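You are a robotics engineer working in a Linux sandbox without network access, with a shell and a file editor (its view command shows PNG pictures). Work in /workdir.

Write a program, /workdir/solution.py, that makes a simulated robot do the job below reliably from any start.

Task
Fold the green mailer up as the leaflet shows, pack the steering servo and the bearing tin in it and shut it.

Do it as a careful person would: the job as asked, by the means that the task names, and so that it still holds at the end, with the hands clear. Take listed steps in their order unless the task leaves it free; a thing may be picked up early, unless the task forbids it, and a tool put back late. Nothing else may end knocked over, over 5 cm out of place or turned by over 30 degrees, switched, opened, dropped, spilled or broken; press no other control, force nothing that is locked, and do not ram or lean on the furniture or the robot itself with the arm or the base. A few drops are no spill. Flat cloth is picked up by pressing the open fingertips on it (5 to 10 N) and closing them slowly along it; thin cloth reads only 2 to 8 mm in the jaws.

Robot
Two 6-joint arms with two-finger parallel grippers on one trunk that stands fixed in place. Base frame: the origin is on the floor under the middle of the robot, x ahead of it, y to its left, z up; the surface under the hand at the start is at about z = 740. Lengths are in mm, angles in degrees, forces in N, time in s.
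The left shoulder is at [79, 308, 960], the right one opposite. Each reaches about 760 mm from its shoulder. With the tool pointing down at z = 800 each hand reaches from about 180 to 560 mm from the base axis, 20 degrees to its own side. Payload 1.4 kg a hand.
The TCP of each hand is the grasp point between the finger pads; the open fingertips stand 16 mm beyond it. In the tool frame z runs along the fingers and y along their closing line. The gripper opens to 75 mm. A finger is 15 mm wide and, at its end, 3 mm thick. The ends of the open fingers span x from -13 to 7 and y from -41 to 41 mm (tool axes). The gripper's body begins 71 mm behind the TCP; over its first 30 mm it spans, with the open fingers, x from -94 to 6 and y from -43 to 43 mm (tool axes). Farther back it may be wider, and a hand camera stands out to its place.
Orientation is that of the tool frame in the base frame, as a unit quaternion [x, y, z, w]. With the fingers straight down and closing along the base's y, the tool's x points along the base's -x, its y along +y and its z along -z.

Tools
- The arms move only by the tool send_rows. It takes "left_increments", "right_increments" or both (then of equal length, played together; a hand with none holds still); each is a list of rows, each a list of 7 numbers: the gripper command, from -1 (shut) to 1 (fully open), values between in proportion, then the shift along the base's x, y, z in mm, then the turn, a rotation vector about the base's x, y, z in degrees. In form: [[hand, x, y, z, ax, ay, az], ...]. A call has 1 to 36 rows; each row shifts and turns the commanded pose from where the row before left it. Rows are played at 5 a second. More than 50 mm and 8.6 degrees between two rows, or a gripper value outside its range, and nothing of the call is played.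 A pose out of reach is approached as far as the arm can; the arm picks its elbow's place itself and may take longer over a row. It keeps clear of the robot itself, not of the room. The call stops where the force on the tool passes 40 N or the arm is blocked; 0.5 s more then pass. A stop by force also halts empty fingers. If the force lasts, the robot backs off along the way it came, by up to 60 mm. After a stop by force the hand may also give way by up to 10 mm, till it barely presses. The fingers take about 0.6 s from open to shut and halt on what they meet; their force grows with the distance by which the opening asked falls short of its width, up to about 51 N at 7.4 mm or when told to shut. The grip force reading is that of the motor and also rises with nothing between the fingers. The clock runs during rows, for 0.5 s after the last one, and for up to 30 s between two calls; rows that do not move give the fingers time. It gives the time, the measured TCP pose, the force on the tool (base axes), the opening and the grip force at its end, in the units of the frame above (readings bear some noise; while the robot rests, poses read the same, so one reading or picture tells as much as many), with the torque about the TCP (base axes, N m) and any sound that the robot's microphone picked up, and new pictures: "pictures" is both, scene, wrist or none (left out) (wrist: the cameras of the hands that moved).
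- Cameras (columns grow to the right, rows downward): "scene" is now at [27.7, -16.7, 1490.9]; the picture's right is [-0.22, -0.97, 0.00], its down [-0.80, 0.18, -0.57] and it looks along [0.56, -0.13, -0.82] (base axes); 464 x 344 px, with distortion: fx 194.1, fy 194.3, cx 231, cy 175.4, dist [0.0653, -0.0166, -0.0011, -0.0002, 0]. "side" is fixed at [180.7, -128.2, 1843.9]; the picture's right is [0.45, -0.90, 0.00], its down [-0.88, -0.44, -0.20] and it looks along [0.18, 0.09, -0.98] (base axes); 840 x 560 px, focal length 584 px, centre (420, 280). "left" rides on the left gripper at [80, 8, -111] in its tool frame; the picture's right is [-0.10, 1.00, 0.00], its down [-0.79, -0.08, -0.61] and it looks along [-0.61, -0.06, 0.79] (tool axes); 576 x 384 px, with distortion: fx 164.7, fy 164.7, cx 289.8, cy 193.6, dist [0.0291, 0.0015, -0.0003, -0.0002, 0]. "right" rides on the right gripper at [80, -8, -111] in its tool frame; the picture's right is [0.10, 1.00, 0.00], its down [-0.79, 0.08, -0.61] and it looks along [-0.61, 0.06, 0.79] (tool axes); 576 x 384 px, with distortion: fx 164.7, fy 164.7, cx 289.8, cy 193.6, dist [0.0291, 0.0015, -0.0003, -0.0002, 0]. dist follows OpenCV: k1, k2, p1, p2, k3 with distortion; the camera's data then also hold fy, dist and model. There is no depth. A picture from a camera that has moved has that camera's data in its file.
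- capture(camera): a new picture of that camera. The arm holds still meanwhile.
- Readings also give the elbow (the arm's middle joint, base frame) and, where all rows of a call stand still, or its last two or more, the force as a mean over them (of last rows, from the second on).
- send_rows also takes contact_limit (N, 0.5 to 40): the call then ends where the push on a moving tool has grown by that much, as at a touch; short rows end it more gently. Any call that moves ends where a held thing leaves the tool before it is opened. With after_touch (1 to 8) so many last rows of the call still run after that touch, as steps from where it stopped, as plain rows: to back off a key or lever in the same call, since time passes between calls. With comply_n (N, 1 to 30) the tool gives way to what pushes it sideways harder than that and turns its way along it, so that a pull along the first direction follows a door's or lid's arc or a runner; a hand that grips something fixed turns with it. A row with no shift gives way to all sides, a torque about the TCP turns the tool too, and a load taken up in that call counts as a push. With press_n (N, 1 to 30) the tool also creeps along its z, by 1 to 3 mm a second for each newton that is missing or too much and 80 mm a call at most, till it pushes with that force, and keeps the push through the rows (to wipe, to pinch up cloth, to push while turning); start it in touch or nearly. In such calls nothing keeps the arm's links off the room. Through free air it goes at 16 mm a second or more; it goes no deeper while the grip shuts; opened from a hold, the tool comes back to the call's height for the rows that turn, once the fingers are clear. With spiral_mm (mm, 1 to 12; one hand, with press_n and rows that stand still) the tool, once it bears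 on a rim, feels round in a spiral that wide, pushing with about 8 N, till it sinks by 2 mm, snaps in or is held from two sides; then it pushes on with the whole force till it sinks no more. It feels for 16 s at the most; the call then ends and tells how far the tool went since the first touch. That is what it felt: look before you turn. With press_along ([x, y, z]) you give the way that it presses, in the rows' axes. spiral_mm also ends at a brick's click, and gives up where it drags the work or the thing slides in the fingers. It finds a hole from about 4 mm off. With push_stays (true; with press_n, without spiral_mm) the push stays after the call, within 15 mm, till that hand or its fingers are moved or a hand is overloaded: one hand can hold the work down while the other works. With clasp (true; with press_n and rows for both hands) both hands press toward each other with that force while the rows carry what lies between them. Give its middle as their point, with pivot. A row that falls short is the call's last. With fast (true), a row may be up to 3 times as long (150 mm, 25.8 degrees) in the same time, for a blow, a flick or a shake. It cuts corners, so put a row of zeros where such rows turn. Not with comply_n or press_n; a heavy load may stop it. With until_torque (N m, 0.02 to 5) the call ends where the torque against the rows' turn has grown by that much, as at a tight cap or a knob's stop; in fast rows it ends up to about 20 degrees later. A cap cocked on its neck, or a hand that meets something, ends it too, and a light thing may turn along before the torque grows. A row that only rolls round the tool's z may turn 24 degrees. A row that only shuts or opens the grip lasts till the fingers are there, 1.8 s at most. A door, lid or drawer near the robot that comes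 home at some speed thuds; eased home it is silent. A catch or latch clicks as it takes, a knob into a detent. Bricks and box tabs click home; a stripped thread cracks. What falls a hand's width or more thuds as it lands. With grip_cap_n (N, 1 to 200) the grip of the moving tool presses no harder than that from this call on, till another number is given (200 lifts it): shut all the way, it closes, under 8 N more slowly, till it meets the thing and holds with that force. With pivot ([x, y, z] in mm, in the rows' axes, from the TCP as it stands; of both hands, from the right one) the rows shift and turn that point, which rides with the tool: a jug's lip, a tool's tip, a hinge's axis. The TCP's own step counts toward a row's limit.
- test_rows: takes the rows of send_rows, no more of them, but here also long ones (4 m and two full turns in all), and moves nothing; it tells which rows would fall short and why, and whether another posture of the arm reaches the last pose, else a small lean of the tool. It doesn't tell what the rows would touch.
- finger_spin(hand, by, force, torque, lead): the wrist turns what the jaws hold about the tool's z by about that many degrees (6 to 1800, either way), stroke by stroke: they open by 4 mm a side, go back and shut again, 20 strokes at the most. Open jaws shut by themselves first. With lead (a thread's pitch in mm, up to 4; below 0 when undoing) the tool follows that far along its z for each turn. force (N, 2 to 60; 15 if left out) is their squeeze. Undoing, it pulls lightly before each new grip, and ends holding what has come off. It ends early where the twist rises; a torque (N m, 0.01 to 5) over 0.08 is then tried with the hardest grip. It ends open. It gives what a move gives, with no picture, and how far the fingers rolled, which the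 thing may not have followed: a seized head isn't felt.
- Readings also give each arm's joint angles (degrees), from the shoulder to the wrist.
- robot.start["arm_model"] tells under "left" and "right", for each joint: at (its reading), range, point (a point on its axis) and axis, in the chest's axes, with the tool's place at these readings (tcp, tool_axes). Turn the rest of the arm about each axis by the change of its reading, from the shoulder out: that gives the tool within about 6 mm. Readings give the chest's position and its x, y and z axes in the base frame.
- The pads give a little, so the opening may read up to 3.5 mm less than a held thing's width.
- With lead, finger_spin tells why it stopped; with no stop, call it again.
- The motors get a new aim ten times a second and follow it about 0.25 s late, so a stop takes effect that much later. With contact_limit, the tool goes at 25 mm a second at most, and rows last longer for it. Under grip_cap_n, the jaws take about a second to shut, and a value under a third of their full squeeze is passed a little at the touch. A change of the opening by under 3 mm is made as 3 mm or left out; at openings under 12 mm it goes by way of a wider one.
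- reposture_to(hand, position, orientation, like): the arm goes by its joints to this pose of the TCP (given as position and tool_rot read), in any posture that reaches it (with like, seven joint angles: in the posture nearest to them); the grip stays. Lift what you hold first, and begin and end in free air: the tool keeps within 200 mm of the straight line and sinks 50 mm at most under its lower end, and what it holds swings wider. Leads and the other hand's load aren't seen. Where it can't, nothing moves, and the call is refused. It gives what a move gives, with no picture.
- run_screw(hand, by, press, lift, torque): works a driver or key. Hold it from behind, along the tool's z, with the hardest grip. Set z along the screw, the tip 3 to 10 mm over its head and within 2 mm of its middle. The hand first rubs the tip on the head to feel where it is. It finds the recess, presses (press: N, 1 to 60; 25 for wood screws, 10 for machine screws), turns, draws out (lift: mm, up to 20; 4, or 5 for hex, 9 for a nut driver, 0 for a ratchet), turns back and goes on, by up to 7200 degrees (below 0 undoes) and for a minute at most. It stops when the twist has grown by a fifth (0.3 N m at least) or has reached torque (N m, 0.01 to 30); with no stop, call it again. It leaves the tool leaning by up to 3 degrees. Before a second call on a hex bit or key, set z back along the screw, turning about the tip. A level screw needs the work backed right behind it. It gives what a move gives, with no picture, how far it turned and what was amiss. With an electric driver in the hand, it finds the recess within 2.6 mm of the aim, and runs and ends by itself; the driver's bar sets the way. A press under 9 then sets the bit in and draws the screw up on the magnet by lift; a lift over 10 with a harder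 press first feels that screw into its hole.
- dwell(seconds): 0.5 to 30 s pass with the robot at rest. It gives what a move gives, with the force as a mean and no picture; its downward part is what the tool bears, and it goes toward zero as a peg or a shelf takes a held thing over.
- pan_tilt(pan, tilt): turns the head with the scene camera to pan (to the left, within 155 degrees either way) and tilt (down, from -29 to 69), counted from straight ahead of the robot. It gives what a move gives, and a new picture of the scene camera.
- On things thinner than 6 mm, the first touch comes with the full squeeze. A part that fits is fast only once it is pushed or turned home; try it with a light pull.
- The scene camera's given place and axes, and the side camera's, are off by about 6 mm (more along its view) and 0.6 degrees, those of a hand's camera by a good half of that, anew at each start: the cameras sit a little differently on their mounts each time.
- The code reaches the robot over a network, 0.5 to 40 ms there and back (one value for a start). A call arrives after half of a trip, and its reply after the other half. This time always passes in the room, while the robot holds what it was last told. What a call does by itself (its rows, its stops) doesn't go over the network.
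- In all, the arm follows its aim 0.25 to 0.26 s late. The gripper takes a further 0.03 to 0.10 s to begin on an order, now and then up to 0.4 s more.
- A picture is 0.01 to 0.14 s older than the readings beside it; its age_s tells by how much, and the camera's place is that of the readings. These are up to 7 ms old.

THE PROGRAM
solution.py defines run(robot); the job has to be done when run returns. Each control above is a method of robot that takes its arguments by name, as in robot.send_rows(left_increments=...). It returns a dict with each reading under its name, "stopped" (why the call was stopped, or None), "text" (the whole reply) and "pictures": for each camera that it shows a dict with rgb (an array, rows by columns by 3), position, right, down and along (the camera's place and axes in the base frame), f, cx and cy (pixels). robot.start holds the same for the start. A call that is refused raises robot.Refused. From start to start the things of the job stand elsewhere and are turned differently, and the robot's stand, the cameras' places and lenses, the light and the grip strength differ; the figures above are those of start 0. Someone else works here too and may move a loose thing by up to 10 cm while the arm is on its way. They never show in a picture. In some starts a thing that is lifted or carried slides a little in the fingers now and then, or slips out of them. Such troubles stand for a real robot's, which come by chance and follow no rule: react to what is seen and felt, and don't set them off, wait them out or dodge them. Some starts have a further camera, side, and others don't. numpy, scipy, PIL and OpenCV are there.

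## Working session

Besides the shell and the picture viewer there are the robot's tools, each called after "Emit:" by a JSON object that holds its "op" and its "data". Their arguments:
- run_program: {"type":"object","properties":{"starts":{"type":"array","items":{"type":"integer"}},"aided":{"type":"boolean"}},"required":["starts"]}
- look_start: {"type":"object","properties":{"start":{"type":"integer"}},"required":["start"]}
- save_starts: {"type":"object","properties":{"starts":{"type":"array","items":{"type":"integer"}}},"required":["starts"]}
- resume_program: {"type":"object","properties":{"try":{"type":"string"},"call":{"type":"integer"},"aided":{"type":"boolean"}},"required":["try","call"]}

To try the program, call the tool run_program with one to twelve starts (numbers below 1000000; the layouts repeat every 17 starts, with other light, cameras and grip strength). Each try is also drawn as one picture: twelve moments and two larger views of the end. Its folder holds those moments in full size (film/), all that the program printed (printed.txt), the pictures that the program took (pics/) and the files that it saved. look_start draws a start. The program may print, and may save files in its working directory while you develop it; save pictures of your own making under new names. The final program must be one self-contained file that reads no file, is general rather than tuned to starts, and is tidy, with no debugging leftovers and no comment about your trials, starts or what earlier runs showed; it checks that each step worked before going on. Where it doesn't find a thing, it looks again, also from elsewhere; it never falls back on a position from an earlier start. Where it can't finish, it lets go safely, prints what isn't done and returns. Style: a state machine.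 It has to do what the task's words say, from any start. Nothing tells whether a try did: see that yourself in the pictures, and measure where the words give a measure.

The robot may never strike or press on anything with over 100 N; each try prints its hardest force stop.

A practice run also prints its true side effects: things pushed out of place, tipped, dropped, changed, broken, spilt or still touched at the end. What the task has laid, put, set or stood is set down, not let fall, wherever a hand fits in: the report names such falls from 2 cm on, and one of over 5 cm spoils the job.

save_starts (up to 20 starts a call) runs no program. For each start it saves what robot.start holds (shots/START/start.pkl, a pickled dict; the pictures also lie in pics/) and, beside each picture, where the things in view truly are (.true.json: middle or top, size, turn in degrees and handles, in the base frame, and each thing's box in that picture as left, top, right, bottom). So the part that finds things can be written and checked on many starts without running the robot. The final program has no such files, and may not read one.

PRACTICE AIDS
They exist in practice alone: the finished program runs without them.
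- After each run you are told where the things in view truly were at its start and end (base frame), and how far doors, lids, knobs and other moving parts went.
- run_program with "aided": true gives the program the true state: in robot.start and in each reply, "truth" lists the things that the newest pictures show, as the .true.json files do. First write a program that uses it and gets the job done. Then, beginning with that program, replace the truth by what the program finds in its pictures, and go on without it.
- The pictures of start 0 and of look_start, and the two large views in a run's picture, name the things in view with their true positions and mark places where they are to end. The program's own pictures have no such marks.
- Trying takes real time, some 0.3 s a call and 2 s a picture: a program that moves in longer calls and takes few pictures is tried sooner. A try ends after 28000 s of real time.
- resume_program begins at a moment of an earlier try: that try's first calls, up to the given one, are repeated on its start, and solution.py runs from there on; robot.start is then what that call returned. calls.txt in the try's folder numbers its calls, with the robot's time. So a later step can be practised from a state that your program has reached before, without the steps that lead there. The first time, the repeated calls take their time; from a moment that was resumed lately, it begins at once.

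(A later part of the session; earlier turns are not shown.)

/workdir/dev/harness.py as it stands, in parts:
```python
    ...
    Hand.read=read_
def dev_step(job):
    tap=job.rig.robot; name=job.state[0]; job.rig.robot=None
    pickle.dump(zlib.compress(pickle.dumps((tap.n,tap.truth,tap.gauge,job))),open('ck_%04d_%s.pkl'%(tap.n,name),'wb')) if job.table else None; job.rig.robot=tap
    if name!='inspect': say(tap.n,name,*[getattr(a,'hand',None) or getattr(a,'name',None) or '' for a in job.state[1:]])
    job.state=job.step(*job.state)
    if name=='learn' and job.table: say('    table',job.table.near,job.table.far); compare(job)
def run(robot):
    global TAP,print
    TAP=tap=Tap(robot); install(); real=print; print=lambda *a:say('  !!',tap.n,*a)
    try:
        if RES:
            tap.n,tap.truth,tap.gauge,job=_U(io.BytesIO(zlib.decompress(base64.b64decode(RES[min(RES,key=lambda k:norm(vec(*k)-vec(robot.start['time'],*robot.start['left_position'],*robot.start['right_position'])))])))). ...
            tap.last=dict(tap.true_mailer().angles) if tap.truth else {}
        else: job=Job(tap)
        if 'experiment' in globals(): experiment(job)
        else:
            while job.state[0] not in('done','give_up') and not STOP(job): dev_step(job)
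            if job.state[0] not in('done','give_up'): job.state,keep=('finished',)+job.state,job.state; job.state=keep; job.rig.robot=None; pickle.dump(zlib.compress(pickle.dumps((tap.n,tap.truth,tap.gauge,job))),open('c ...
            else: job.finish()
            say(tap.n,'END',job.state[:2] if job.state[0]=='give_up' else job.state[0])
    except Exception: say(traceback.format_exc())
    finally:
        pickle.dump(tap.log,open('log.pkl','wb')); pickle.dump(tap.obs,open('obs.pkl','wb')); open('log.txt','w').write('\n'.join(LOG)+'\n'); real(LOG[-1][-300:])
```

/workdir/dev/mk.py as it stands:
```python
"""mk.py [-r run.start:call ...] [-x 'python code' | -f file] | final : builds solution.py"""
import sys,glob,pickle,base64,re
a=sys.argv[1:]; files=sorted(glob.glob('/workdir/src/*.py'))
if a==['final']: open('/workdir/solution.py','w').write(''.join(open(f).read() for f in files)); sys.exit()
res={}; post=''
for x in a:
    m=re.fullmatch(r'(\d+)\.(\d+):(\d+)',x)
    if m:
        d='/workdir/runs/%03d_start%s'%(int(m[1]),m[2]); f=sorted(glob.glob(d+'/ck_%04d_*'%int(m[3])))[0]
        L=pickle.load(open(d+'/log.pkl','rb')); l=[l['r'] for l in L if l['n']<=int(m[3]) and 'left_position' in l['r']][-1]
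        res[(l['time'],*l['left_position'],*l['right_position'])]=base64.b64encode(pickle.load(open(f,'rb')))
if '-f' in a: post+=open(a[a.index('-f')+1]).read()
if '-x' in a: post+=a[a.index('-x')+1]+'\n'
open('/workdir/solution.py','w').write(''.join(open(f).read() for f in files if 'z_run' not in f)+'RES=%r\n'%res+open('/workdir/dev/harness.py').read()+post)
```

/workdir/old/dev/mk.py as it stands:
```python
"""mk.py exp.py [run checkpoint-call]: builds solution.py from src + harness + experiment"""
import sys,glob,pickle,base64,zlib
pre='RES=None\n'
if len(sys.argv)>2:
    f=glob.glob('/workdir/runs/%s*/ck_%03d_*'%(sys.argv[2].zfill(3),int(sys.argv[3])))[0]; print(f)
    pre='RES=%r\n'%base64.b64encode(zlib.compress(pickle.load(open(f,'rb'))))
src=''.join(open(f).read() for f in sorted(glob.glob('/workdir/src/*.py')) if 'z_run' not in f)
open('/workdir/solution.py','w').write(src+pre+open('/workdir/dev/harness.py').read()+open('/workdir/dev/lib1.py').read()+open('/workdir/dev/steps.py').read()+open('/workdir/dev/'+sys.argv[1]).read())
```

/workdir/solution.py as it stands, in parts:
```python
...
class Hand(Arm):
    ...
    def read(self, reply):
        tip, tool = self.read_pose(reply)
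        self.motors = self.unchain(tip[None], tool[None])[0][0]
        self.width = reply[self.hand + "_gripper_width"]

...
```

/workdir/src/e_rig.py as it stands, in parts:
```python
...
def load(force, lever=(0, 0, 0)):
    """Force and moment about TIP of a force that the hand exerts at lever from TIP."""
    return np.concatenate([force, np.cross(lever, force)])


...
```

Emit:
{"op": "run_program", "data": {"starts": [1001,1006], "aided": true}}

```text
start 1001: the program ran to its end; ended at 68 s after 42 calls; force stops 0; side effects: none; picture: runs/084_start1001/film.png
truly, at the start (base frame, mm): green mailer middle [364.0, -44.0, 741.0], turned -73.0 degrees; steering servo middle [481.0, 223.0, 750.0], turned -75.0 degrees; green mailer inside top [367.0, -43.0, 743.0], turned -73.0 degrees; bearing tin middle [467.0, -410.0, 748.0], turned -74.0 degrees; green mailer right front ear middle [318.0, -175.0, 741.0], turned to -0.0 degrees (shut 90.0, open 0.0); green mailer right outer wall middle [400.0, -159.0, 741.0], turned to -0.0 degrees (shut 90.0, open 0.0); green mailer right wall top middle [409.0, -191.0, 741.0], turned to 0.0 degrees (shut 90.0, open 0.0); green mailer right inner wall middle [419.0, -221.0, 741.0], turned to 0.0 degrees (shut 90.0, open 0.0); green mailer front wall middle [284.0, -69.0, 741.0], turned to 0.0 degrees (shut 90.0, open 0.0); green mailer right back ear middle [475.0, -126.0, 741.0], turned to 0.0 degrees (shut 90.0, open 0.0); green mailer back wall middle [443.0, -19.0, 741.0], turned to -0.0 degrees (shut 90.0, open 0.0); green mailer right lid wing middle [552.0, -91.0, 741.0], turned to 0.0 degrees (shut 90.0, open 0.0); green mailer left front ear middle [252.0, 37.0, 741.0], turned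 to -0.0 degrees (shut 90.0, open 0.0); green mailer lid middle [521.0, 5.0, 741.0], turned to -0.0 degrees (shut 90.0, open 0.0); green mailer left outer wall middle [328.0, 71.0, 741.0], turned to -0.0 degrees (shut 90.0, open 0.0); green mailer left back ear middle [409.0, 86.0, 741.0], turned to 0.0 degrees (shut 90.0, open 0.0)
truly, at the end (base frame, mm): green mailer middle [364.0, -44.0, 741.0], turned -73.0 degrees; steering servo middle [481.0, 223.0, 750.0], turned -75.0 degrees; green mailer inside top [367.0, -43.0, 743.0], turned -73.0 degrees; bearing tin middle [467.0, -410.0, 748.0], turned -74.0 degrees; green mailer right front ear middle [318.0, -175.0, 741.0], turned to -0.0 degrees (shut 90.0, open 0.0); green mailer right inner wall middle [419.0, -221.0, 741.0], turned to 0.0 degrees (shut 90.0, open 0.0); green mailer right wall top middle [409.0, -191.0, 741.0], turned to 0.0 degrees (shut 90.0, open 0.0); green mailer left inner wall middle [308.0, 133.0, 741.0], turned to 0.0 degrees (shut 90.0, open 0.0); green mailer right outer wall middle [400.0, -159.0, 741.0], turned to -0.0 degrees (shut 90.0, open 0.0); green mailer left wall top middle [318.0, 102.0, 741.0], turned to 0.0 degrees (shut 90.0, open 0.0); green mailer front wall middle [284.0, -69.0, 741.0], turned to 0.0 degrees (shut 90.0, open 0.0); green mailer left outer wall middle [328.0, 71.0, 741.0], turned to -0.0 degrees (shut 90.0, open 0.0); green mailer right back ear middle [475.0, -126.0, 741.0], turned to 0.0 degrees (shut 90.0, open 0.0)
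truly, parts that move: green mailer right front ear turns from 90 (shut) to 0 (open) degrees: -0 at the start, -0 to -0 on the way, -0 at the end; green mailer right outer wall turns from 90 (shut) to 0 (open) degrees: -0 at the start, -0 to -0 on the way, -0 at the end; green mailer right wall top turns from 90 (shut) to 0 (open) degrees: 0 at the start, 0 to 0 on the way, 0 at the end; green mailer right inner wall turns from 90 (shut) to 0 (open) degrees: 0 at the start, 0 to 0 on the way, 0 at the end; green mailer front wall turns from 90 (shut) to 0 (open) degrees: 0 at the start, 0 to 0 on the way, 0 at the end; green mailer right back ear turns from 90 (shut) to 0 (open) degrees: 0 at the start, 0 to 0 on the way, 0 at the end; green mailer back wall turns from 90 (shut) to 0 (open) degrees: -0 at the start, -0 to -0 on the way, -0 at the end; green mailer right lid wing turns from 90 (shut) to 0 (open) degrees: 0 at the start, 0 to 0 on the way, 0 at the end
ps((tap.n,tap.truth,tap.gauge,job))),open('ck_%04d_%s.pkl'%(tap.n,name),'wb')) if job.table else None; job.rig.robot=tap
                              ~~~~~~~~~~~~^^^^^^^^^^^^^^^^^^^^^^^^^^^^^^^^^
_pickle.PicklingError: Can't pickle <class '<run_path>.Trouble'>: import of module '<run_path>' failed

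start 1006: the program ran to its end; ended at 58 s after 38 calls; force stops 0; side effects: none; picture: runs/084_start1006/film.png
truly, at the start (base frame, mm): green mailer middle [306.0, 51.0, 741.0], turned -63.0 degrees; steering servo middle [428.0, 345.0, 750.0], turned -89.0 degrees; green mailer inside top [310.0, 52.0, 743.0], turned -63.0 degrees; bearing tin middle [385.0, -256.0, 748.0], turned -71.0 degrees; green mailer left back ear middle [328.0, 187.0, 741.0], turned to 0.0 degrees (shut 90.0, open 0.0); green mailer left lid wing middle [407.0, 217.0, 741.0], turned to 0.0 degrees (shut 90.0, open 0.0); green mailer left wall top middle [235.0, 187.0, 741.0], turned to 0.0 degrees (shut 90.0, open 0.0); green mailer left inner wall middle [221.0, 215.0, 741.0], turned to 0.0 degrees (shut 90.0, open 0.0); green mailer left outer wall middle [251.0, 157.0, 741.0], turned to -0.0 degrees (shut 90.0, open 0.0); green mailer right front ear middle [285.0, -86.0, 741.0], turned to -0.0 degrees (shut 90.0, open 0.0); green mailer back wall middle [380.0, 89.0, 741.0], turned to -0.0 degrees (shut 90.0, open 0.0); green mailer right wall top middle [377.0, -86.0, 741.0], turned to 0.0 degrees (shut 90.0, open 0.0); green mailer right outer wall middle [362.0, -56.0, 741.0], turned to -0.0 degrees (shut 90.0, open 0.0); green mailer right inner wall middle [392.0, -114.0, 741.0], turned to 0.0 degrees (shut 90.0, open 0.0); green mailer lid middle [453.0, 127.0, 741.0], turned to -0.0 degrees (shut 90.0, open 0.0); green mailer left front ear middle [182.0, 111.0, 741.0], turned to -0.0 degrees (shut 90.0, open 0.0)
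truly, at the end (base frame, mm): green mailer middle [306.0, 51.0, 741.0], turned -63.0 degrees; steering servo middle [428.0, 345.0, 750.0], turned -89.0 degrees; green mailer inside top [310.0, 52.0, 743.0], turned -63.0 degrees; bearing tin middle [385.0, -256.0, 748.0], turned -71.0 degrees; green mailer front wall middle [232.0, 12.0, 741.0], turned to 0.0 degrees (shut 90.0, open 0.0); green mailer left front ear middle [182.0, 111.0, 741.0], turned to -0.0 degrees (shut 90.0, open 0.0); green mailer left outer wall middle [251.0, 157.0, 741.0], turned to -0.0 degrees (shut 90.0, open 0.0); green mailer back wall middle [380.0, 89.0, 741.0], turned to -0.0 degrees (shut 90.0, open 0.0); green mailer left wall top middle [235.0, 187.0, 741.0], turned to 0.0 degrees (shut 90.0, open 0.0); green mailer left back ear middle [328.0, 187.0, 741.0], turned to 0.0 degrees (shut 90.0, open 0.0); green mailer right front ear middle [285.0, -86.0, 741.0], turned to -0.0 degrees (shut 90.0, open 0.0); green mailer right outer wall middle [362.0, -56.0, 741.0], turned to -0.0 degrees (shut 90.0, open 0.0); green mailer left inner wall middle [221.0, 215.0, 741.0], turned to 0.0 degrees (shut 90.0, open 0.0); green mailer right back ear middle [430.0, -10.0, 741.0], turned to 0.0 degrees (shut 90.0, open 0.0); green mailer right wall top middle [377.0, -86.0, 741.0], turned to 0.0 degrees (shut 90.0, open 0.0); green mailer lid middle [453.0, 127.0, 741.0], turned to -0.0 degrees (shut 90.0, open 0.0)
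truly, parts that move: green mailer left back ear turns from 90 (shut) to 0 (open) degrees: 0 at the start, 0 to 0 on the way, 0 at the end; green mailer left lid wing turns from 90 (shut) to 0 (open) degrees: 0 at the start, 0 to 0 on the way, 0 at the end; green mailer left wall top turns from 90 (shut) to 0 (open) degrees: 0 at the start, 0 to 0 on the way, 0 at the end; green mailer left inner wall turns from 90 (shut) to 0 (open) degrees: 0 at the start, 0 to 0 on the way, 0 at the end; green mailer left outer wall turns from 90 (shut) to 0 (open) degrees: -0 at the start, -0 to -0 on the way, -0 at the end; green mailer right front ear turns from 90 (shut) to 0 (open) degrees: -0 at the start, -0 to -0 on the way, -0 at the end; green mailer back wall turns from 90 (shut) to 0 (open) degrees: -0 at the start, -0 to -0 on the way, -0 at the end; green mailer right wall top turns from 90 (shut) to 0 (open) degrees: 0 at the start, 0 to 0 on the way, 0 at the end
                                                                                                                                                       ~~~~~~~~~~~~^^^^^^^^^^^^^^^^^^^^^^^^^^^^^^^^^
_pickle.PicklingError: Can't pickle <class '<run_path>.Trouble'>: import of module '<run_path>' failed
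```

```bash
cd /workdir; python3 - <<'E'
s=open('dev/harness.py').read()
s=s.replace("def dev_step(job):\n","Job.__getstate__=lambda job:{k:v for k,v in job.__dict__.items() if k!='troubles'}\ndef dev_step(job):\n")
s=s.replace("job.rig.robot=tap; tap.log[0]['n']=tap.n;","job.rig.robot=tap; job.troubles=(Trouble,tap.Refused,ValueError); tap.log[0]['n']=tap.n;")
open('dev/harness.py','w').write(s)
E
python3 dev/mk.py -x "STOP=lambda job: job.tries['recover',]>=5"; export OMP_NUM_THREADS=1; grep -n "Job.__getstate__" solution.py
```

```text
2111:Job.__getstate__=lambda job:{k:v for k,v in job.__dict__.items() if k!='troubles'}
```

Emit:
{"op": "run_program", "data": {"starts": [1001,1006], "aided": true}}

```text
start 1001: the program ran to its end; ended at 1227 s after 570 calls; force stops 0; side effects: none; picture: runs/085_start1001/film.png
truly, at the start (base frame, mm): green mailer middle [364.0, -44.0, 741.0], turned -73.0 degrees; steering servo middle [481.0, 223.0, 750.0], turned -75.0 degrees; green mailer inside top [367.0, -43.0, 743.0], turned -73.0 degrees; bearing tin middle [467.0, -410.0, 748.0], turned -74.0 degrees; green mailer right front ear middle [318.0, -175.0, 741.0], turned to -0.0 degrees (shut 90.0, open 0.0); green mailer right outer wall middle [400.0, -159.0, 741.0], turned to -0.0 degrees (shut 90.0, open 0.0); green mailer right wall top middle [409.0, -191.0, 741.0], turned to 0.0 degrees (shut 90.0, open 0.0); green mailer right inner wall middle [419.0, -221.0, 741.0], turned to 0.0 degrees (shut 90.0, open 0.0); green mailer front wall middle [284.0, -69.0, 741.0], turned to 0.0 degrees (shut 90.0, open 0.0); green mailer right back ear middle [475.0, -126.0, 741.0], turned to 0.0 degrees (shut 90.0, open 0.0); green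 mailer back wall middle [443.0, -19.0, 741.0], turned to -0.0 degrees (shut 90.0, open 0.0); green mailer right lid wing middle [552.0, -91.0, 741.0], turned to 0.0 degrees (shut 90.0, open 0.0); green mailer left front ear middle [252.0, 37.0, 741.0], turned to -0.0 degrees (shut 90.0, open 0.0); green mailer lid middle [521.0, 5.0, 741.0], turned to -0.0 degrees (shut 90.0, open 0.0); green mailer left outer wall middle [328.0, 71.0, 741.0], turned to -0.0 degrees (shut 90.0, open 0.0); green mailer left back ear middle [409.0, 86.0, 741.0], turned to 0.0 degrees (shut 90.0, open 0.0)
truly, at the end (base frame, mm): green mailer middle [393.0, 1.0, 741.0], turned -100.0 degrees; steering servo middle [410.0, 30.0, 753.0], turned -7.0 degrees; green mailer inside top [397.0, 0.0, 743.0], turned -100.0 degrees; bearing tin middle [386.0, -28.0, 751.0], turned -86.0 degrees; green mailer right wall top middle [378.0, -85.0, 801.0], turned to 78.2 degrees (shut 90.0, open 0.0); green mailer left front ear middle [378.0, 93.0, 770.0], turned to 89.5 degrees (shut 90.0, open 0.0); green mailer left wall top middle [408.0, 87.0, 801.0], turned to 81.1 degrees (shut 90.0, open 0.0); green mailer right front ear middle [348.0, -80.0, 770.0], turned to 89.5 degrees (shut 90.0, open 0.0); green mailer right outer wall middle [377.0, -89.0, 771.0], turned to 89.6 degrees (shut 90.0, open 0.0); green mailer right inner wall middle [378.0, -82.0, 773.0], turned to 100.9 degrees (shut 90.0, open 0.0); green mailer left outer wall middle [408.0, 91.0, 771.0], turned to 89.6 degrees (shut 90.0, open 0.0); green mailer right lid wing middle [380.0, -76.0, 777.0], turned to 92.9 degrees (shut 90.0, open 0.0); green mailer right back ear middle [407.0, -90.0, 769.0], turned to 89.5 degrees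 (shut 90.0, open 0.0); green mailer left inner wall middle [407.0, 84.0, 773.0], turned to 98.1 degrees (shut 90.0, open 0.0); green mailer left lid wing middle [407.0, 78.0, 777.0], turned to 93.6 degrees (shut 90.0, open 0.0)
truly, parts that move: green mailer right front ear turns from 90 (shut) to 0 (open) degrees: -0 at the start, -9.5 to 141.6 on the way, 89.5 at the end; green mailer right outer wall turns from 90 (shut) to 0 (open) degrees: -0 at the start, -0 to 90.4 on the way, 89.6 at the end; green mailer right wall top turns from 90 (shut) to 0 (open) degrees: 0 at the start, 0 to 80.4 on the way, 78.2 at the end; green mailer right inner wall turns from 90 (shut) to 0 (open) degrees: 0 at the start, 0 to 112.7 on the way, 100.9 at the end; green mailer front wall turns from 90 (shut) to 0 (open) degrees: 0 at the start, 0 to 139.4 on the way, 89.2 at the end; green mailer right back ear turns from 90 (shut) to 0 (open) degrees: 0 at the start, -10.7 to 134.2 on the way, 89.5 at the end; green mailer back wall turns from 90 (shut) to 0 (open) degrees: -0 at the start, -0 to 91.3 on the way, 91.2 at the end; green mailer right lid wing turns from 90 (shut) to 0 (open) degrees: 0 at the start, 0 to 155.6 on the way, 92.9 at the end
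570 END done

start 1006: the program ran to its end; ended at 1197 s after 557 calls; force stops 0; side effects: none; picture: runs/085_start1006/film.png
truly, at the start (base frame, mm): green mailer middle [306.0, 51.0, 741.0], turned -63.0 degrees; steering servo middle [428.0, 345.0, 750.0], turned -89.0 degrees; green mailer inside top [310.0, 52.0, 743.0], turned -63.0 degrees; bearing tin middle [385.0, -256.0, 748.0], turned -71.0 degrees; green mailer left back ear middle [328.0, 187.0, 741.0], turned to 0.0 degrees (shut 90.0, open 0.0); green mailer left lid wing middle [407.0, 217.0, 741.0], turned to 0.0 degrees (shut 90.0, open 0.0); green mailer left wall top middle [235.0, 187.0, 741.0], turned to 0.0 degrees (shut 90.0, open 0.0); green mailer left inner wall middle [221.0, 215.0, 741.0], turned to 0.0 degrees (shut 90.0, open 0.0); green mailer left outer wall middle [251.0, 157.0, 741.0], turned to -0.0 degrees (shut 90.0, open 0.0); green mailer right front ear middle [285.0, -86.0, 741.0], turned to -0.0 degrees (shut 90.0, open 0.0); green mailer back wall middle [380.0, 89.0, 741.0], turned to -0.0 degrees (shut 90.0, open 0.0); green mailer right wall top middle [377.0, -86.0, 741.0], turned to 0.0 degrees (shut 90.0, open 0.0); green mailer right outer wall middle [362.0, -56.0, 741.0], turned to -0.0 degrees (shut 90.0, open 0.0); green mailer right inner wall middle [392.0, -114.0, 741.0], turned to 0.0 degrees (shut 90.0, open 0.0); green mailer lid middle [453.0, 127.0, 741.0], turned to -0.0 degrees (shut 90.0, open 0.0); green mailer left front ear middle [182.0, 111.0, 741.0], turned to -0.0 degrees (shut 90.0, open 0.0)
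truly, at the end (base frame, mm): green mailer middle [382.0, 14.0, 741.0], turned -105.0 degrees; steering servo middle [403.0, 46.0, 753.0], turned -11.0 degrees; green mailer inside top [385.0, 12.0, 743.0], turned -105.0 degrees; bearing tin middle [378.0, -11.0, 751.0], turned -101.0 degrees; green mailer left front ear middle [374.0, 106.0, 770.0], turned to 89.5 degrees (shut 90.0, open 0.0); green mailer left wall top middle [404.0, 98.0, 801.0], turned to 84.5 degrees (shut 90.0, open 0.0); green mailer right wall top middle [359.0, -71.0, 801.0], turned to 82.1 degrees (shut 90.0, open 0.0); green mailer left outer wall middle [405.0, 101.0, 771.0], turned to 89.5 degrees (shut 90.0, open 0.0); green mailer left inner wall middle [403.0, 95.0, 772.0], turned to 94.8 degrees (shut 90.0, open 0.0); green mailer right outer wall middle [358.0, -74.0, 771.0], turned to 89.6 degrees (shut 90.0, open 0.0); green mailer left lid wing middle [402.0, 88.0, 777.0], turned to 95.2 degrees (shut 90.0, open 0.0); green mailer right front ear middle [329.0, -63.0, 770.0], turned to 89.5 degrees (shut 90.0, open 0.0); green mailer right inner wall middle [360.0, -68.0, 772.0], turned to 97.1 degrees (shut 90.0, open 0.0); green mailer right back ear middle [388.0, -79.0, 769.0], turned to 89.5 degrees (shut 90.0, open 0.0); green mailer right lid wing middle [362.0, -62.0, 777.0], turned to 94.7 degrees (shut 90.0, open 0.0); green mailer left back ear middle [433.0, 91.0, 769.0], turned to 89.5 degrees (shut 90.0, open 0.0)
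truly, parts that move: green mailer left back ear turns from 90 (shut) to 0 (open) degrees: 0 at the start, -0.8 to 136.5 on the way, 89.5 at the end; green mailer left lid wing turns from 90 (shut) to 0 (open) degrees: 0 at the start, 0 to 159.2 on the way, 95.2 at the end; green mailer left wall top turns from 90 (shut) to 0 (open) degrees: 0 at the start, -2.8 to 98.9 on the way, 84.5 at the end; green mailer left inner wall turns from 90 (shut) to 0 (open) degrees: 0 at the start, -1 to 109.5 on the way, 94.8 at the end; green mailer left outer wall turns from 90 (shut) to 0 (open) degrees: -0 at the start, -0.1 to 90.4 on the way, 89.5 at the end; green mailer right front ear turns from 90 (shut) to 0 (open) degrees: -0 at the start, -14.2 to 143.8 on the way, 89.5 at the end; green mailer back wall turns from 90 (shut) to 0 (open) degrees: -0 at the start, -0 to 91.3 on the way, 91.3 at the end; green mailer right wall top turns from 90 (shut) to 0 (open) degrees: 0 at the start, -0.2 to 90.1 on the way, 82.1 at the end
557 END done
```

```bash
cd /workdir; python3 dev/sum.py 85; grep -n "!!" runs/085_start100*/log.txt; diff <(awk '{print $1,$4}' runs/083_start1001/calls.txt) <(awk '{print $1,$4}' runs/085_start1001/calls.txt) | head -5; diff <(awk '{print $1,$4}' runs/083_start1006/calls.txt) <(awk '{print $1,$4}' runs/085_start1006/calls.txt) | head -5; ls runs/083_start1001/pics | tail -30; wc -l runs/083_start1001/calls.txt; head -50 runs/083_start1006/calls.txt | tr '\n' ';'; echo; head -50 runs/085_start1006/calls.txt | tr '\n' ';'
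```

```text
start1001 0:learn T200-705 46:clearS 64:slide 76:spin 95:spin 115:spin 137:cfront 153:ffront 171:cback 190:raise_back 213:shift 231:fback [lid=20(-12) e(-0,1)] 247:shift 264:fearsR 292:fearsL 316:sideR 363:sideL 411:fwingR 431:fwingL 452:packS 477:packB 499:ctuck 
   !!511 crack_tuck: the right hand can't reach [425. -59. 913.]
   511:recover 518:ctuck 534:shut 570:END done
start1006 0:learn T185-630 46:clearS 67:clearB 85:slide 98:spin 117:spin 139:cfront 153:slide 166:ffront 185:cback 203:raise_back 224:shift 240:fback [lid=17(-11) e(-1,-1)] 255:shift 272:fearsR [feR=84(-68) e(-1,-1)] 298:fearsR 317:fearsL 343:sideR 382:sideL 421:fwingR 440:fwingL 457:packS 483:packB 506:ctuck 523:shut 557:END done
runs/085_start1001/log.txt:58:  !! 511 crack_tuck: the right hand can't reach [425. -59. 913.]
runs/085_start1001/log.txt:65:  !! 570 The mailer is folded, packed and shut.
runs/085_start1006/log.txt:67:  !! 557 The mailer is folded, packed and shut.
52c52
< 52 capture
---
> 52 send_rows
54c54
15c15
< 15 send_rows
---
> 15 capture
17,18c17,18
475_left.json
475_left.png
480_scene.json
480_scene.png
482_scene.json
482_scene.png
483_left.json
483_left.png
484_right.json
484_right.png
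486_left.json
486_left.png
491_scene.json
491_scene.png
493_scene.json
493_scene.png
494_left.json
494_left.png
495_right.json
495_right.png
497_left.json
497_left.png
502_scene.json
502_scene.png
504_scene.json
504_scene.png
505_left.json
505_left.png
506_right.json
506_right.png
466 runs/083_start1001/calls.txt
1 3.6 s send_rows;2 4.8 s pan_tilt;3 4.8 s capture;4 7.8 s send_rows;5 7.8 s capture;6 10.2 s send_rows;7 10.2 s capture;8 12.1 s send_rows;9 12.1 s capture;10 16.2 s send_rows;11 16.2 s capture;12 19.1 s send_rows;13 19.1 s capture;14 21.6 s send_rows;15 22.9 s send_rows;16 28.2 s send_rows;17 30.0 s send_rows;18 31.0 s pan_tilt;19 31.0 s capture;20 34.0 s send_rows;21 34.0 s capture;22 36.4 s send_rows;23 36.4 s capture;24 38.4 s send_rows;25 38.5 s capture;26 42.5 s send_rows;27 42.5 s capture;28 45.4 s send_rows;29 45.4 s capture;30 47.9 s send_rows;31 49.3 s send_rows;32 50.3 s send_rows;33 51.7 s send_rows;34 52.9 s send_rows;35 54.2 s send_rows;36 55.4 s send_rows;37 56.7 s send_rows;38 57.9 s send_rows;39 59.2 s send_rows;40 60.3 s send_rows;41 61.7 s send_rows;42 62.8 s send_rows;43 64.2 s send_rows;44 65.4 s send_rows;45 66.7 s send_rows;46 67.8 s send_rows;47 69.2 s send_rows;48 70.5 s send_rows;49 71.9 s send_rows;50 73.1 s send_rows;
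1 3.6 s send_rows;2 4.8 s pan_tilt;3 4.8 s capture;4 7.8 s send_rows;5 7.8 s capture;6 10.4 s send_rows;7 10.4 s capture;8 12.5 s send_rows;9 12.5 s capture;10 16.5 s send_rows;11 16.6 s capture;12 19.4 s send_rows;13 19.4 s capture;14 22.3 s send_rows;15 22.3 s capture;16 25.9 s send_rows;17 25.9 s capture;18 28.4 s send_rows;19 28.4 s capture;20 31.9 s send_rows;21 31.9 s capture;22 36.4 s send_rows;23 39.4 s send_rows;24 39.4 s capture;25 41.9 s send_rows;26 41.9 s capture;27 44.3 s send_rows;28 44.3 s capture;29 48.4 s send_rows;30 48.4 s capture;31 51.2 s send_rows;32 51.2 s capture;33 54.1 s send_rows;34 54.1 s capture;35 57.7 s send_rows;36 57.7 s capture;37 60.2 s send_rows;38 60.2 s capture;39 63.5 s send_rows;40 63.5 s capture;41 68.6 s send_rows;42 68.6 s capture;43 74.0 s send_rows;44 74.0 s capture;45 74.1 s capture;46 74.1 s capture;47 78.5 s send_rows;48 79.6 s send_rows;49 80.3 s send_rows;50 81.3 s send_rows;
```

Emit:
{"op": "resume_program", "data": {"try": "083_start1001", "call": 0, "aided": true}}

```text
refused: call: 1 to 466 in that try
```

Emit:
{"op": "save_starts", "data": {"starts": [1001,1006]}}

```text
shots/1001: start.pkl, pics/000_scene.true.json, pics/000_right.true.json, pics/000_left.true.json, pics/000_side.true.json
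shots/1006: start.pkl, pics/000_scene.true.json, pics/000_right.true.json, pics/000_left.true.json, pics/000_side.true.json
```

```bash
cd /workdir; sed -n 1,60p src/d_sight.py; cat dev/mkmid.py; ls runs/083_start1001/pics | head -12; cat runs/083_start1001/pics/000_left.json; echo; cat runs/085_start1001/pics/000_left.json
```

```text
# ------------------------------------------------------------------ seeing

def washed(brightness):
    """How much of its colour a camera leaves to something this bright."""
    return np.interp(brightness, [215, 235, 255], [1, 0.8, 0.4]).astype(np.float32)


class View:
    """A picture with its camera. Its evidence is positive where it shows green card, negative where bare table."""

    def __init__(self, picture):
        self.position = np.array(picture["position"], float)
        self.axes = Rotation.from_matrix(np.transpose([picture[k] for k in ("right", "down", "along")])).as_matrix()
        self.focal = vec(picture["f"], picture.get("fy", picture["f"]))
        self.centre = vec(picture["cx"], picture["cy"])
        self.dist = np.array(picture.get("dist", np.zeros(5)), float)
        self.rgb = picture["rgb"].astype(np.float32)
        self.size = vec(*self.rgb.shape[1::-1])
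        red, green, blue = cv2.split(cv2.GaussianBlur(self.rgb, (0, 0), 0.8))
        total = red + green + blue + 25
        self.red = self.rgb[..., 0].copy()
        self.green, self.warm = (green - np.maximum(red, blue)) / total, (red - blue) / total
        tint = self.warm / washed(green)
        woody = (self.green < 0.01) & (tint > 0.06) & (total > 200)
        spots = level_grid((320, 580), (-500, 500), TABLE, 10)
        columns, rows = self.project(spots[self.shows(spots)]).astype(int).T
        wood = np.transpose([tint[rows, columns], green[rows, columns]])[woody[rows, columns]]
        wood_tint, wood_light = np.median(wood, 0) if len(wood) else (0.13, 170)
        self.pallor = wood_tint * washed(cv2.blur(green, (25, 25))) - self.warm
        self.light = green / wood_light  # this and pallor are against the table's wood
        self.card = self.green > 0.025
        self.wood = (abs(self.green + 0.055) < 0.065) & (tint > wood_tint - 0.045) & (self.light > 0.35)
        self.evidence = np.select([self.card, self.wood, self.light > 0.45], [1, -1, -0.5], 0).astype(np.float32)

    def ignore(self, decoys):
        """Takes green at these pixels for no sign of the mailer."""
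        self.evidence[decoys & self.card] = 0

    def project(self, points):
        own = (points - self.position) @ self.axes
        flat = own[..., :2] / np.maximum(own[..., 2:], 5)
        r2 = np.minimum((flat * flat).sum(-1, keepdims=True), 6)
        k1, k2, p1, p2, _ = self.dist
        bent = flat * (1 + k1 * r2 + k2 * r2 * r2 + 2 * (flat @ vec(p2, p1))[..., None]) + r2 * vec(p2, p1)
        return np.clip(bent * self.focal + self.centre, -4000, 4000)

    def shows(self, points, margin=3):
        pixels = self.project(points)
        own = (points - self.position) @ self.axes
        inside = ((pixels > margin) & (pixels < self.size - 1 - margin)).all(-1)
        return inside & (own[..., 2] > 20) & (np.hypot(own[..., 0], own[..., 1]) < 2.2 * own[..., 2])

    def gradient(self, points, normals):
        """Pixels that each point's image moves along its normal for a millimetre along x, y and z."""
        here = self.project(points)
        return np.stack([((self.project(points + 0.1 * e) - here) * normals).sum(1) * 10 for e in np.eye(3)], 1)


def sample(image, pixels):
    return cv2.remap(image, pixels.astype(np.float32), None, cv2.INTER_LINEAR, borderValue=0)
"""mkmid.py run.start ck call [code] : dev build that replays the logged replies from checkpoint ck to call, then goes on live"""
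import sys,pickle,subprocess
r,ck,call=sys.argv[1],int(sys.argv[2]),int(sys.argv[3]); a,b=r.split('.')
L=pickle.load(open('/workdir/runs/%03d_start%s/log.pkl'%(int(a),b),'rb'))
rep=[{k:v for k,v in l['r'].items() if k!='truth'} for l in L if ck<l['n']<=call and l['name']!='capture']
code='''
REPLIES=%r
class Replay:
    def __init__(s,r): s.r=r; s.Refused=r.Refused
    def __getattr__(s,name):
        return lambda **k: REPLIES.pop(0) if REPLIES else getattr(s.r,name)(**k)
def patch(job):
    global TRACE
    tap=job.rig.robot; tap.r=Replay(tap.r); conf=Bench.confirm
    def confirm(job,hand):
        if REPLIES: tap.n+=1
        else: conf(job,hand)
    Bench.confirm=confirm
    rp=globals()['rep']
    globals()['rep']=lambda *a: None if REPLIES else rp(*a)
'''%rep+(sys.argv[4] if len(sys.argv)>4 else '')
subprocess.run(['python3','/workdir/dev/mk.py','%s:%d'%(r,ck),'-x',code])
000_left.json
000_left.png
000_right.json
000_right.png
000_scene.json
000_scene.png
000_side.json
000_side.png
002_scene.json
002_scene.png
003_scene.json
003_scene.png
{"position": [273.1, 481.5, 1064.8], "right": [0.0862, 0.9962, 0.0128], "down": [0.7826, -0.0756, 0.618], "along": [0.6166, -0.0432, -0.7861], "f": 164.7, "cx": 289.8, "cy": 193.6, "fy": 164.7, "dist": [0.0291, 0.0015, -0.0003, -0.0002, 0], "model": "radial", "age_s": 0.034}
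{"position": [273.1, 481.5, 1064.8], "right": [0.0862, 0.9962, 0.0128], "down": [0.7826, -0.0756, 0.618], "along": [0.6166, -0.0432, -0.7861], "f": 164.7, "cx": 289.8, "cy": 193.6, "fy": 164.7, "dist": [0.0291, 0.0015, -0.0003, -0.0002, 0], "model": "radial", "age_s": 0.034}
```

```bash
cd /workdir; cat runs/084_start1006/log.txt | head; cat runs/084_start1006/calls.txt | tr '\n' ';'; echo; cat runs/084_start1001/calls.txt | tr '\n' ';'; echo; head -4 runs/085_start1006/log.txt; python3 - <<'E'
import pickle,numpy as np
for r in ('084','085'):
    L=pickle.load(open('runs/%s_start1006/log.pkl'%r,'rb'))
    for l in L[:16]:
        if 'left_position' in l['r']: print(r,l['n'],l['name'],l['r']['left_position'],l['r']['left_joint angles'] if 'left_joint angles' in l['r'] else '')
E
for r in 083 084 085; do md5sum runs/${r}_start1006/pics/00[03]_scene.png; done
```

```text
0 learn
  !! 14 learn: row 9 (row 9: the arm would meet the robot's body; short by 3.0 mm and 2.0 degrees)
14 recover
16 learn
  !! 30 learn: row 9 (row 9: the arm would meet the robot's body; short by 4.0 mm and 3.0 degrees)
30 recover
  !! 32 recover: row 2 (row 2: the arm would meet the robot's body; short by 27.0 mm and 0.0 degrees)
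32 recover
  !! 34 recover: row 2 (row 2: the arm would meet the robot's body; short by 36.0 mm and 1.0 degrees)
34 recover
1 3.6 s send_rows;2 4.8 s pan_tilt;3 4.8 s capture;4 7.8 s send_rows;5 7.8 s capture;6 10.3 s send_rows;7 10.3 s capture;8 12.3 s send_rows;9 12.3 s capture;10 16.3 s send_rows;11 16.4 s capture;12 19.2 s send_rows;13 19.2 s capture;14 21.7 s send_rows;15 23.0 s send_rows;16 28.4 s send_rows;17 30.1 s send_rows;18 31.2 s pan_tilt;19 31.2 s capture;20 34.2 s send_rows;21 34.2 s capture;22 36.7 s send_rows;23 36.7 s capture;24 38.6 s send_rows;25 38.7 s capture;26 42.8 s send_rows;27 42.9 s capture;28 45.7 s send_rows;29 45.7 s capture;30 48.2 s send_rows;31 49.6 s send_rows;32 50.7 s send_rows;33 52.1 s send_rows;34 53.3 s send_rows;35 54.6 s send_rows;36 55.7 s send_rows;37 57.1 s send_rows;38 58.2 s send_rows;
1 3.5 s send_rows;2 4.6 s pan_tilt;3 4.6 s capture;4 8.0 s send_rows;5 8.1 s capture;6 10.6 s send_rows;7 10.7 s capture;8 12.6 s send_rows;9 12.6 s capture;10 16.7 s send_rows;11 16.7 s capture;12 19.6 s send_rows;13 19.6 s capture;14 22.4 s send_rows;15 22.5 s capture;16 26.1 s send_rows;17 26.2 s capture;18 28.6 s send_rows;19 28.6 s capture;20 31.9 s send_rows;21 31.9 s capture;22 36.9 s send_rows;23 39.5 s send_rows;24 39.5 s capture;25 42.0 s send_rows;26 42.0 s capture;27 44.4 s send_rows;28 44.4 s capture;29 48.5 s send_rows;30 48.5 s capture;31 51.4 s send_rows;32 51.4 s capture;33 54.2 s send_rows;34 54.2 s capture;35 57.9 s send_rows;36 57.9 s capture;37 60.4 s send_rows;38 60.4 s capture;39 63.9 s send_rows;40 63.9 s capture;41 68.4 s send_rows;42 68.4 s capture;
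0 learn
    spot 42 steer 600 0.70 (422,344) e(-6,-1) 5
    spot 42 beari 600 0.77 (386,-256) e(1,0)
    table 185.0 630.0
084 0 start [322.9, 229.4, 952.0] [13.4, 9.6, 0.0, 100.5, 69.8, 90.8, 13.0]
084 1 send_rows [236.9, 438.1, 967.7] [-32.0, -2.6, 0.0, 109.8, 72.6, 90.0, -32.0]
084 2 pan_tilt [236.8, 438.1, 967.7] [-32.0, -2.6, 0.0, 109.9, 72.6, 90.0, -32.0]
084 4 send_rows [283.9, 104.1, 902.3] [39.3, 16.8, 0.0, 103.0, 59.7, 88.9, 8.9]
084 6 send_rows [306.8, 23.3, 835.7] [47.5, 22.5, 0.0, 111.2, 29.4, 82.7, -21.8]
084 8 send_rows [260.8, 181.4, 832.0] [14.7, -10.3, 0.0, 153.9, 17.3, 54.7, -64.0]
084 10 send_rows [323.0, 190.6, 839.8] [-0.7, 21.6, 0.0, 124.1, 34.1, 48.6, 4.2]
084 12 send_rows [250.0, 138.7, 850.9] [42.1, 11.7, 0.0, 122.0, 52.5, 106.3, 67.5]
084 14 send_rows [235.0, 47.2, 831.0] [67.6, 8.3, 0.0, 136.1, 14.5, 122.5, 39.1]
084 15 send_rows [237.6, 43.9, 832.4] [67.7, 8.3, 0.0, 136.2, 13.2, 122.8, 37.9]
085 0 start [322.9, 229.4, 952.0] [13.4, 9.6, 0.0, 100.5, 69.8, 90.8, 13.0]
085 1 send_rows [237.4, 438.3, 968.9] [-32.0, -2.7, 0.0, 109.7, 72.7, 90.0, -31.9]
085 2 pan_tilt [237.3, 438.2, 968.8] [-32.0, -2.7, 0.0, 109.7, 72.7, 90.0, -31.9]
085 4 send_rows [284.0, 103.4, 903.1] [39.4, 16.8, 0.0, 102.8, 59.8, 88.9, 8.6]
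085 6 send_rows [306.9, 22.6, 835.6] [47.7, 22.7, 0.0, 110.9, 29.5, 82.9, -21.8]
085 8 send_rows [260.9, 181.4, 831.5] [14.6, -10.1, 0.0, 153.9, 17.2, 54.6, -64.2]
085 10 send_rows [323.1, 190.8, 840.0] [-0.7, 21.4, 0.0, 124.4, 33.7, 48.6, 4.3]
085 12 send_rows [249.9, 139.3, 851.2] [42.0, 11.7, 0.0, 121.9, 52.6, 106.3, 67.4]
085 14 send_rows [237.9, 44.6, 832.5] [67.5, 8.2, 0.0, 136.1, 13.4, 122.5, 38.0]
ad1f4b85e7ea7fe3d397c3a2133a4c7f  runs/083_start1006/pics/000_scene.png
62fdb21006da55d00208bd1148ed4e6a  runs/083_start1006/pics/003_scene.png
ad1f4b85e7ea7fe3d397c3a2133a4c7f  runs/084_start1006/pics/000_scene.png
541c71247ef0ee86aabf64695d231f1a  runs/084_start1006/pics/003_scene.png
ad1f4b85e7ea7fe3d397c3a2133a4c7f  runs/085_start1006/pics/000_scene.png
ba27fe108c70b8a47d0ce4934a242690  runs/085_start1006/pics/003_scene.png
```

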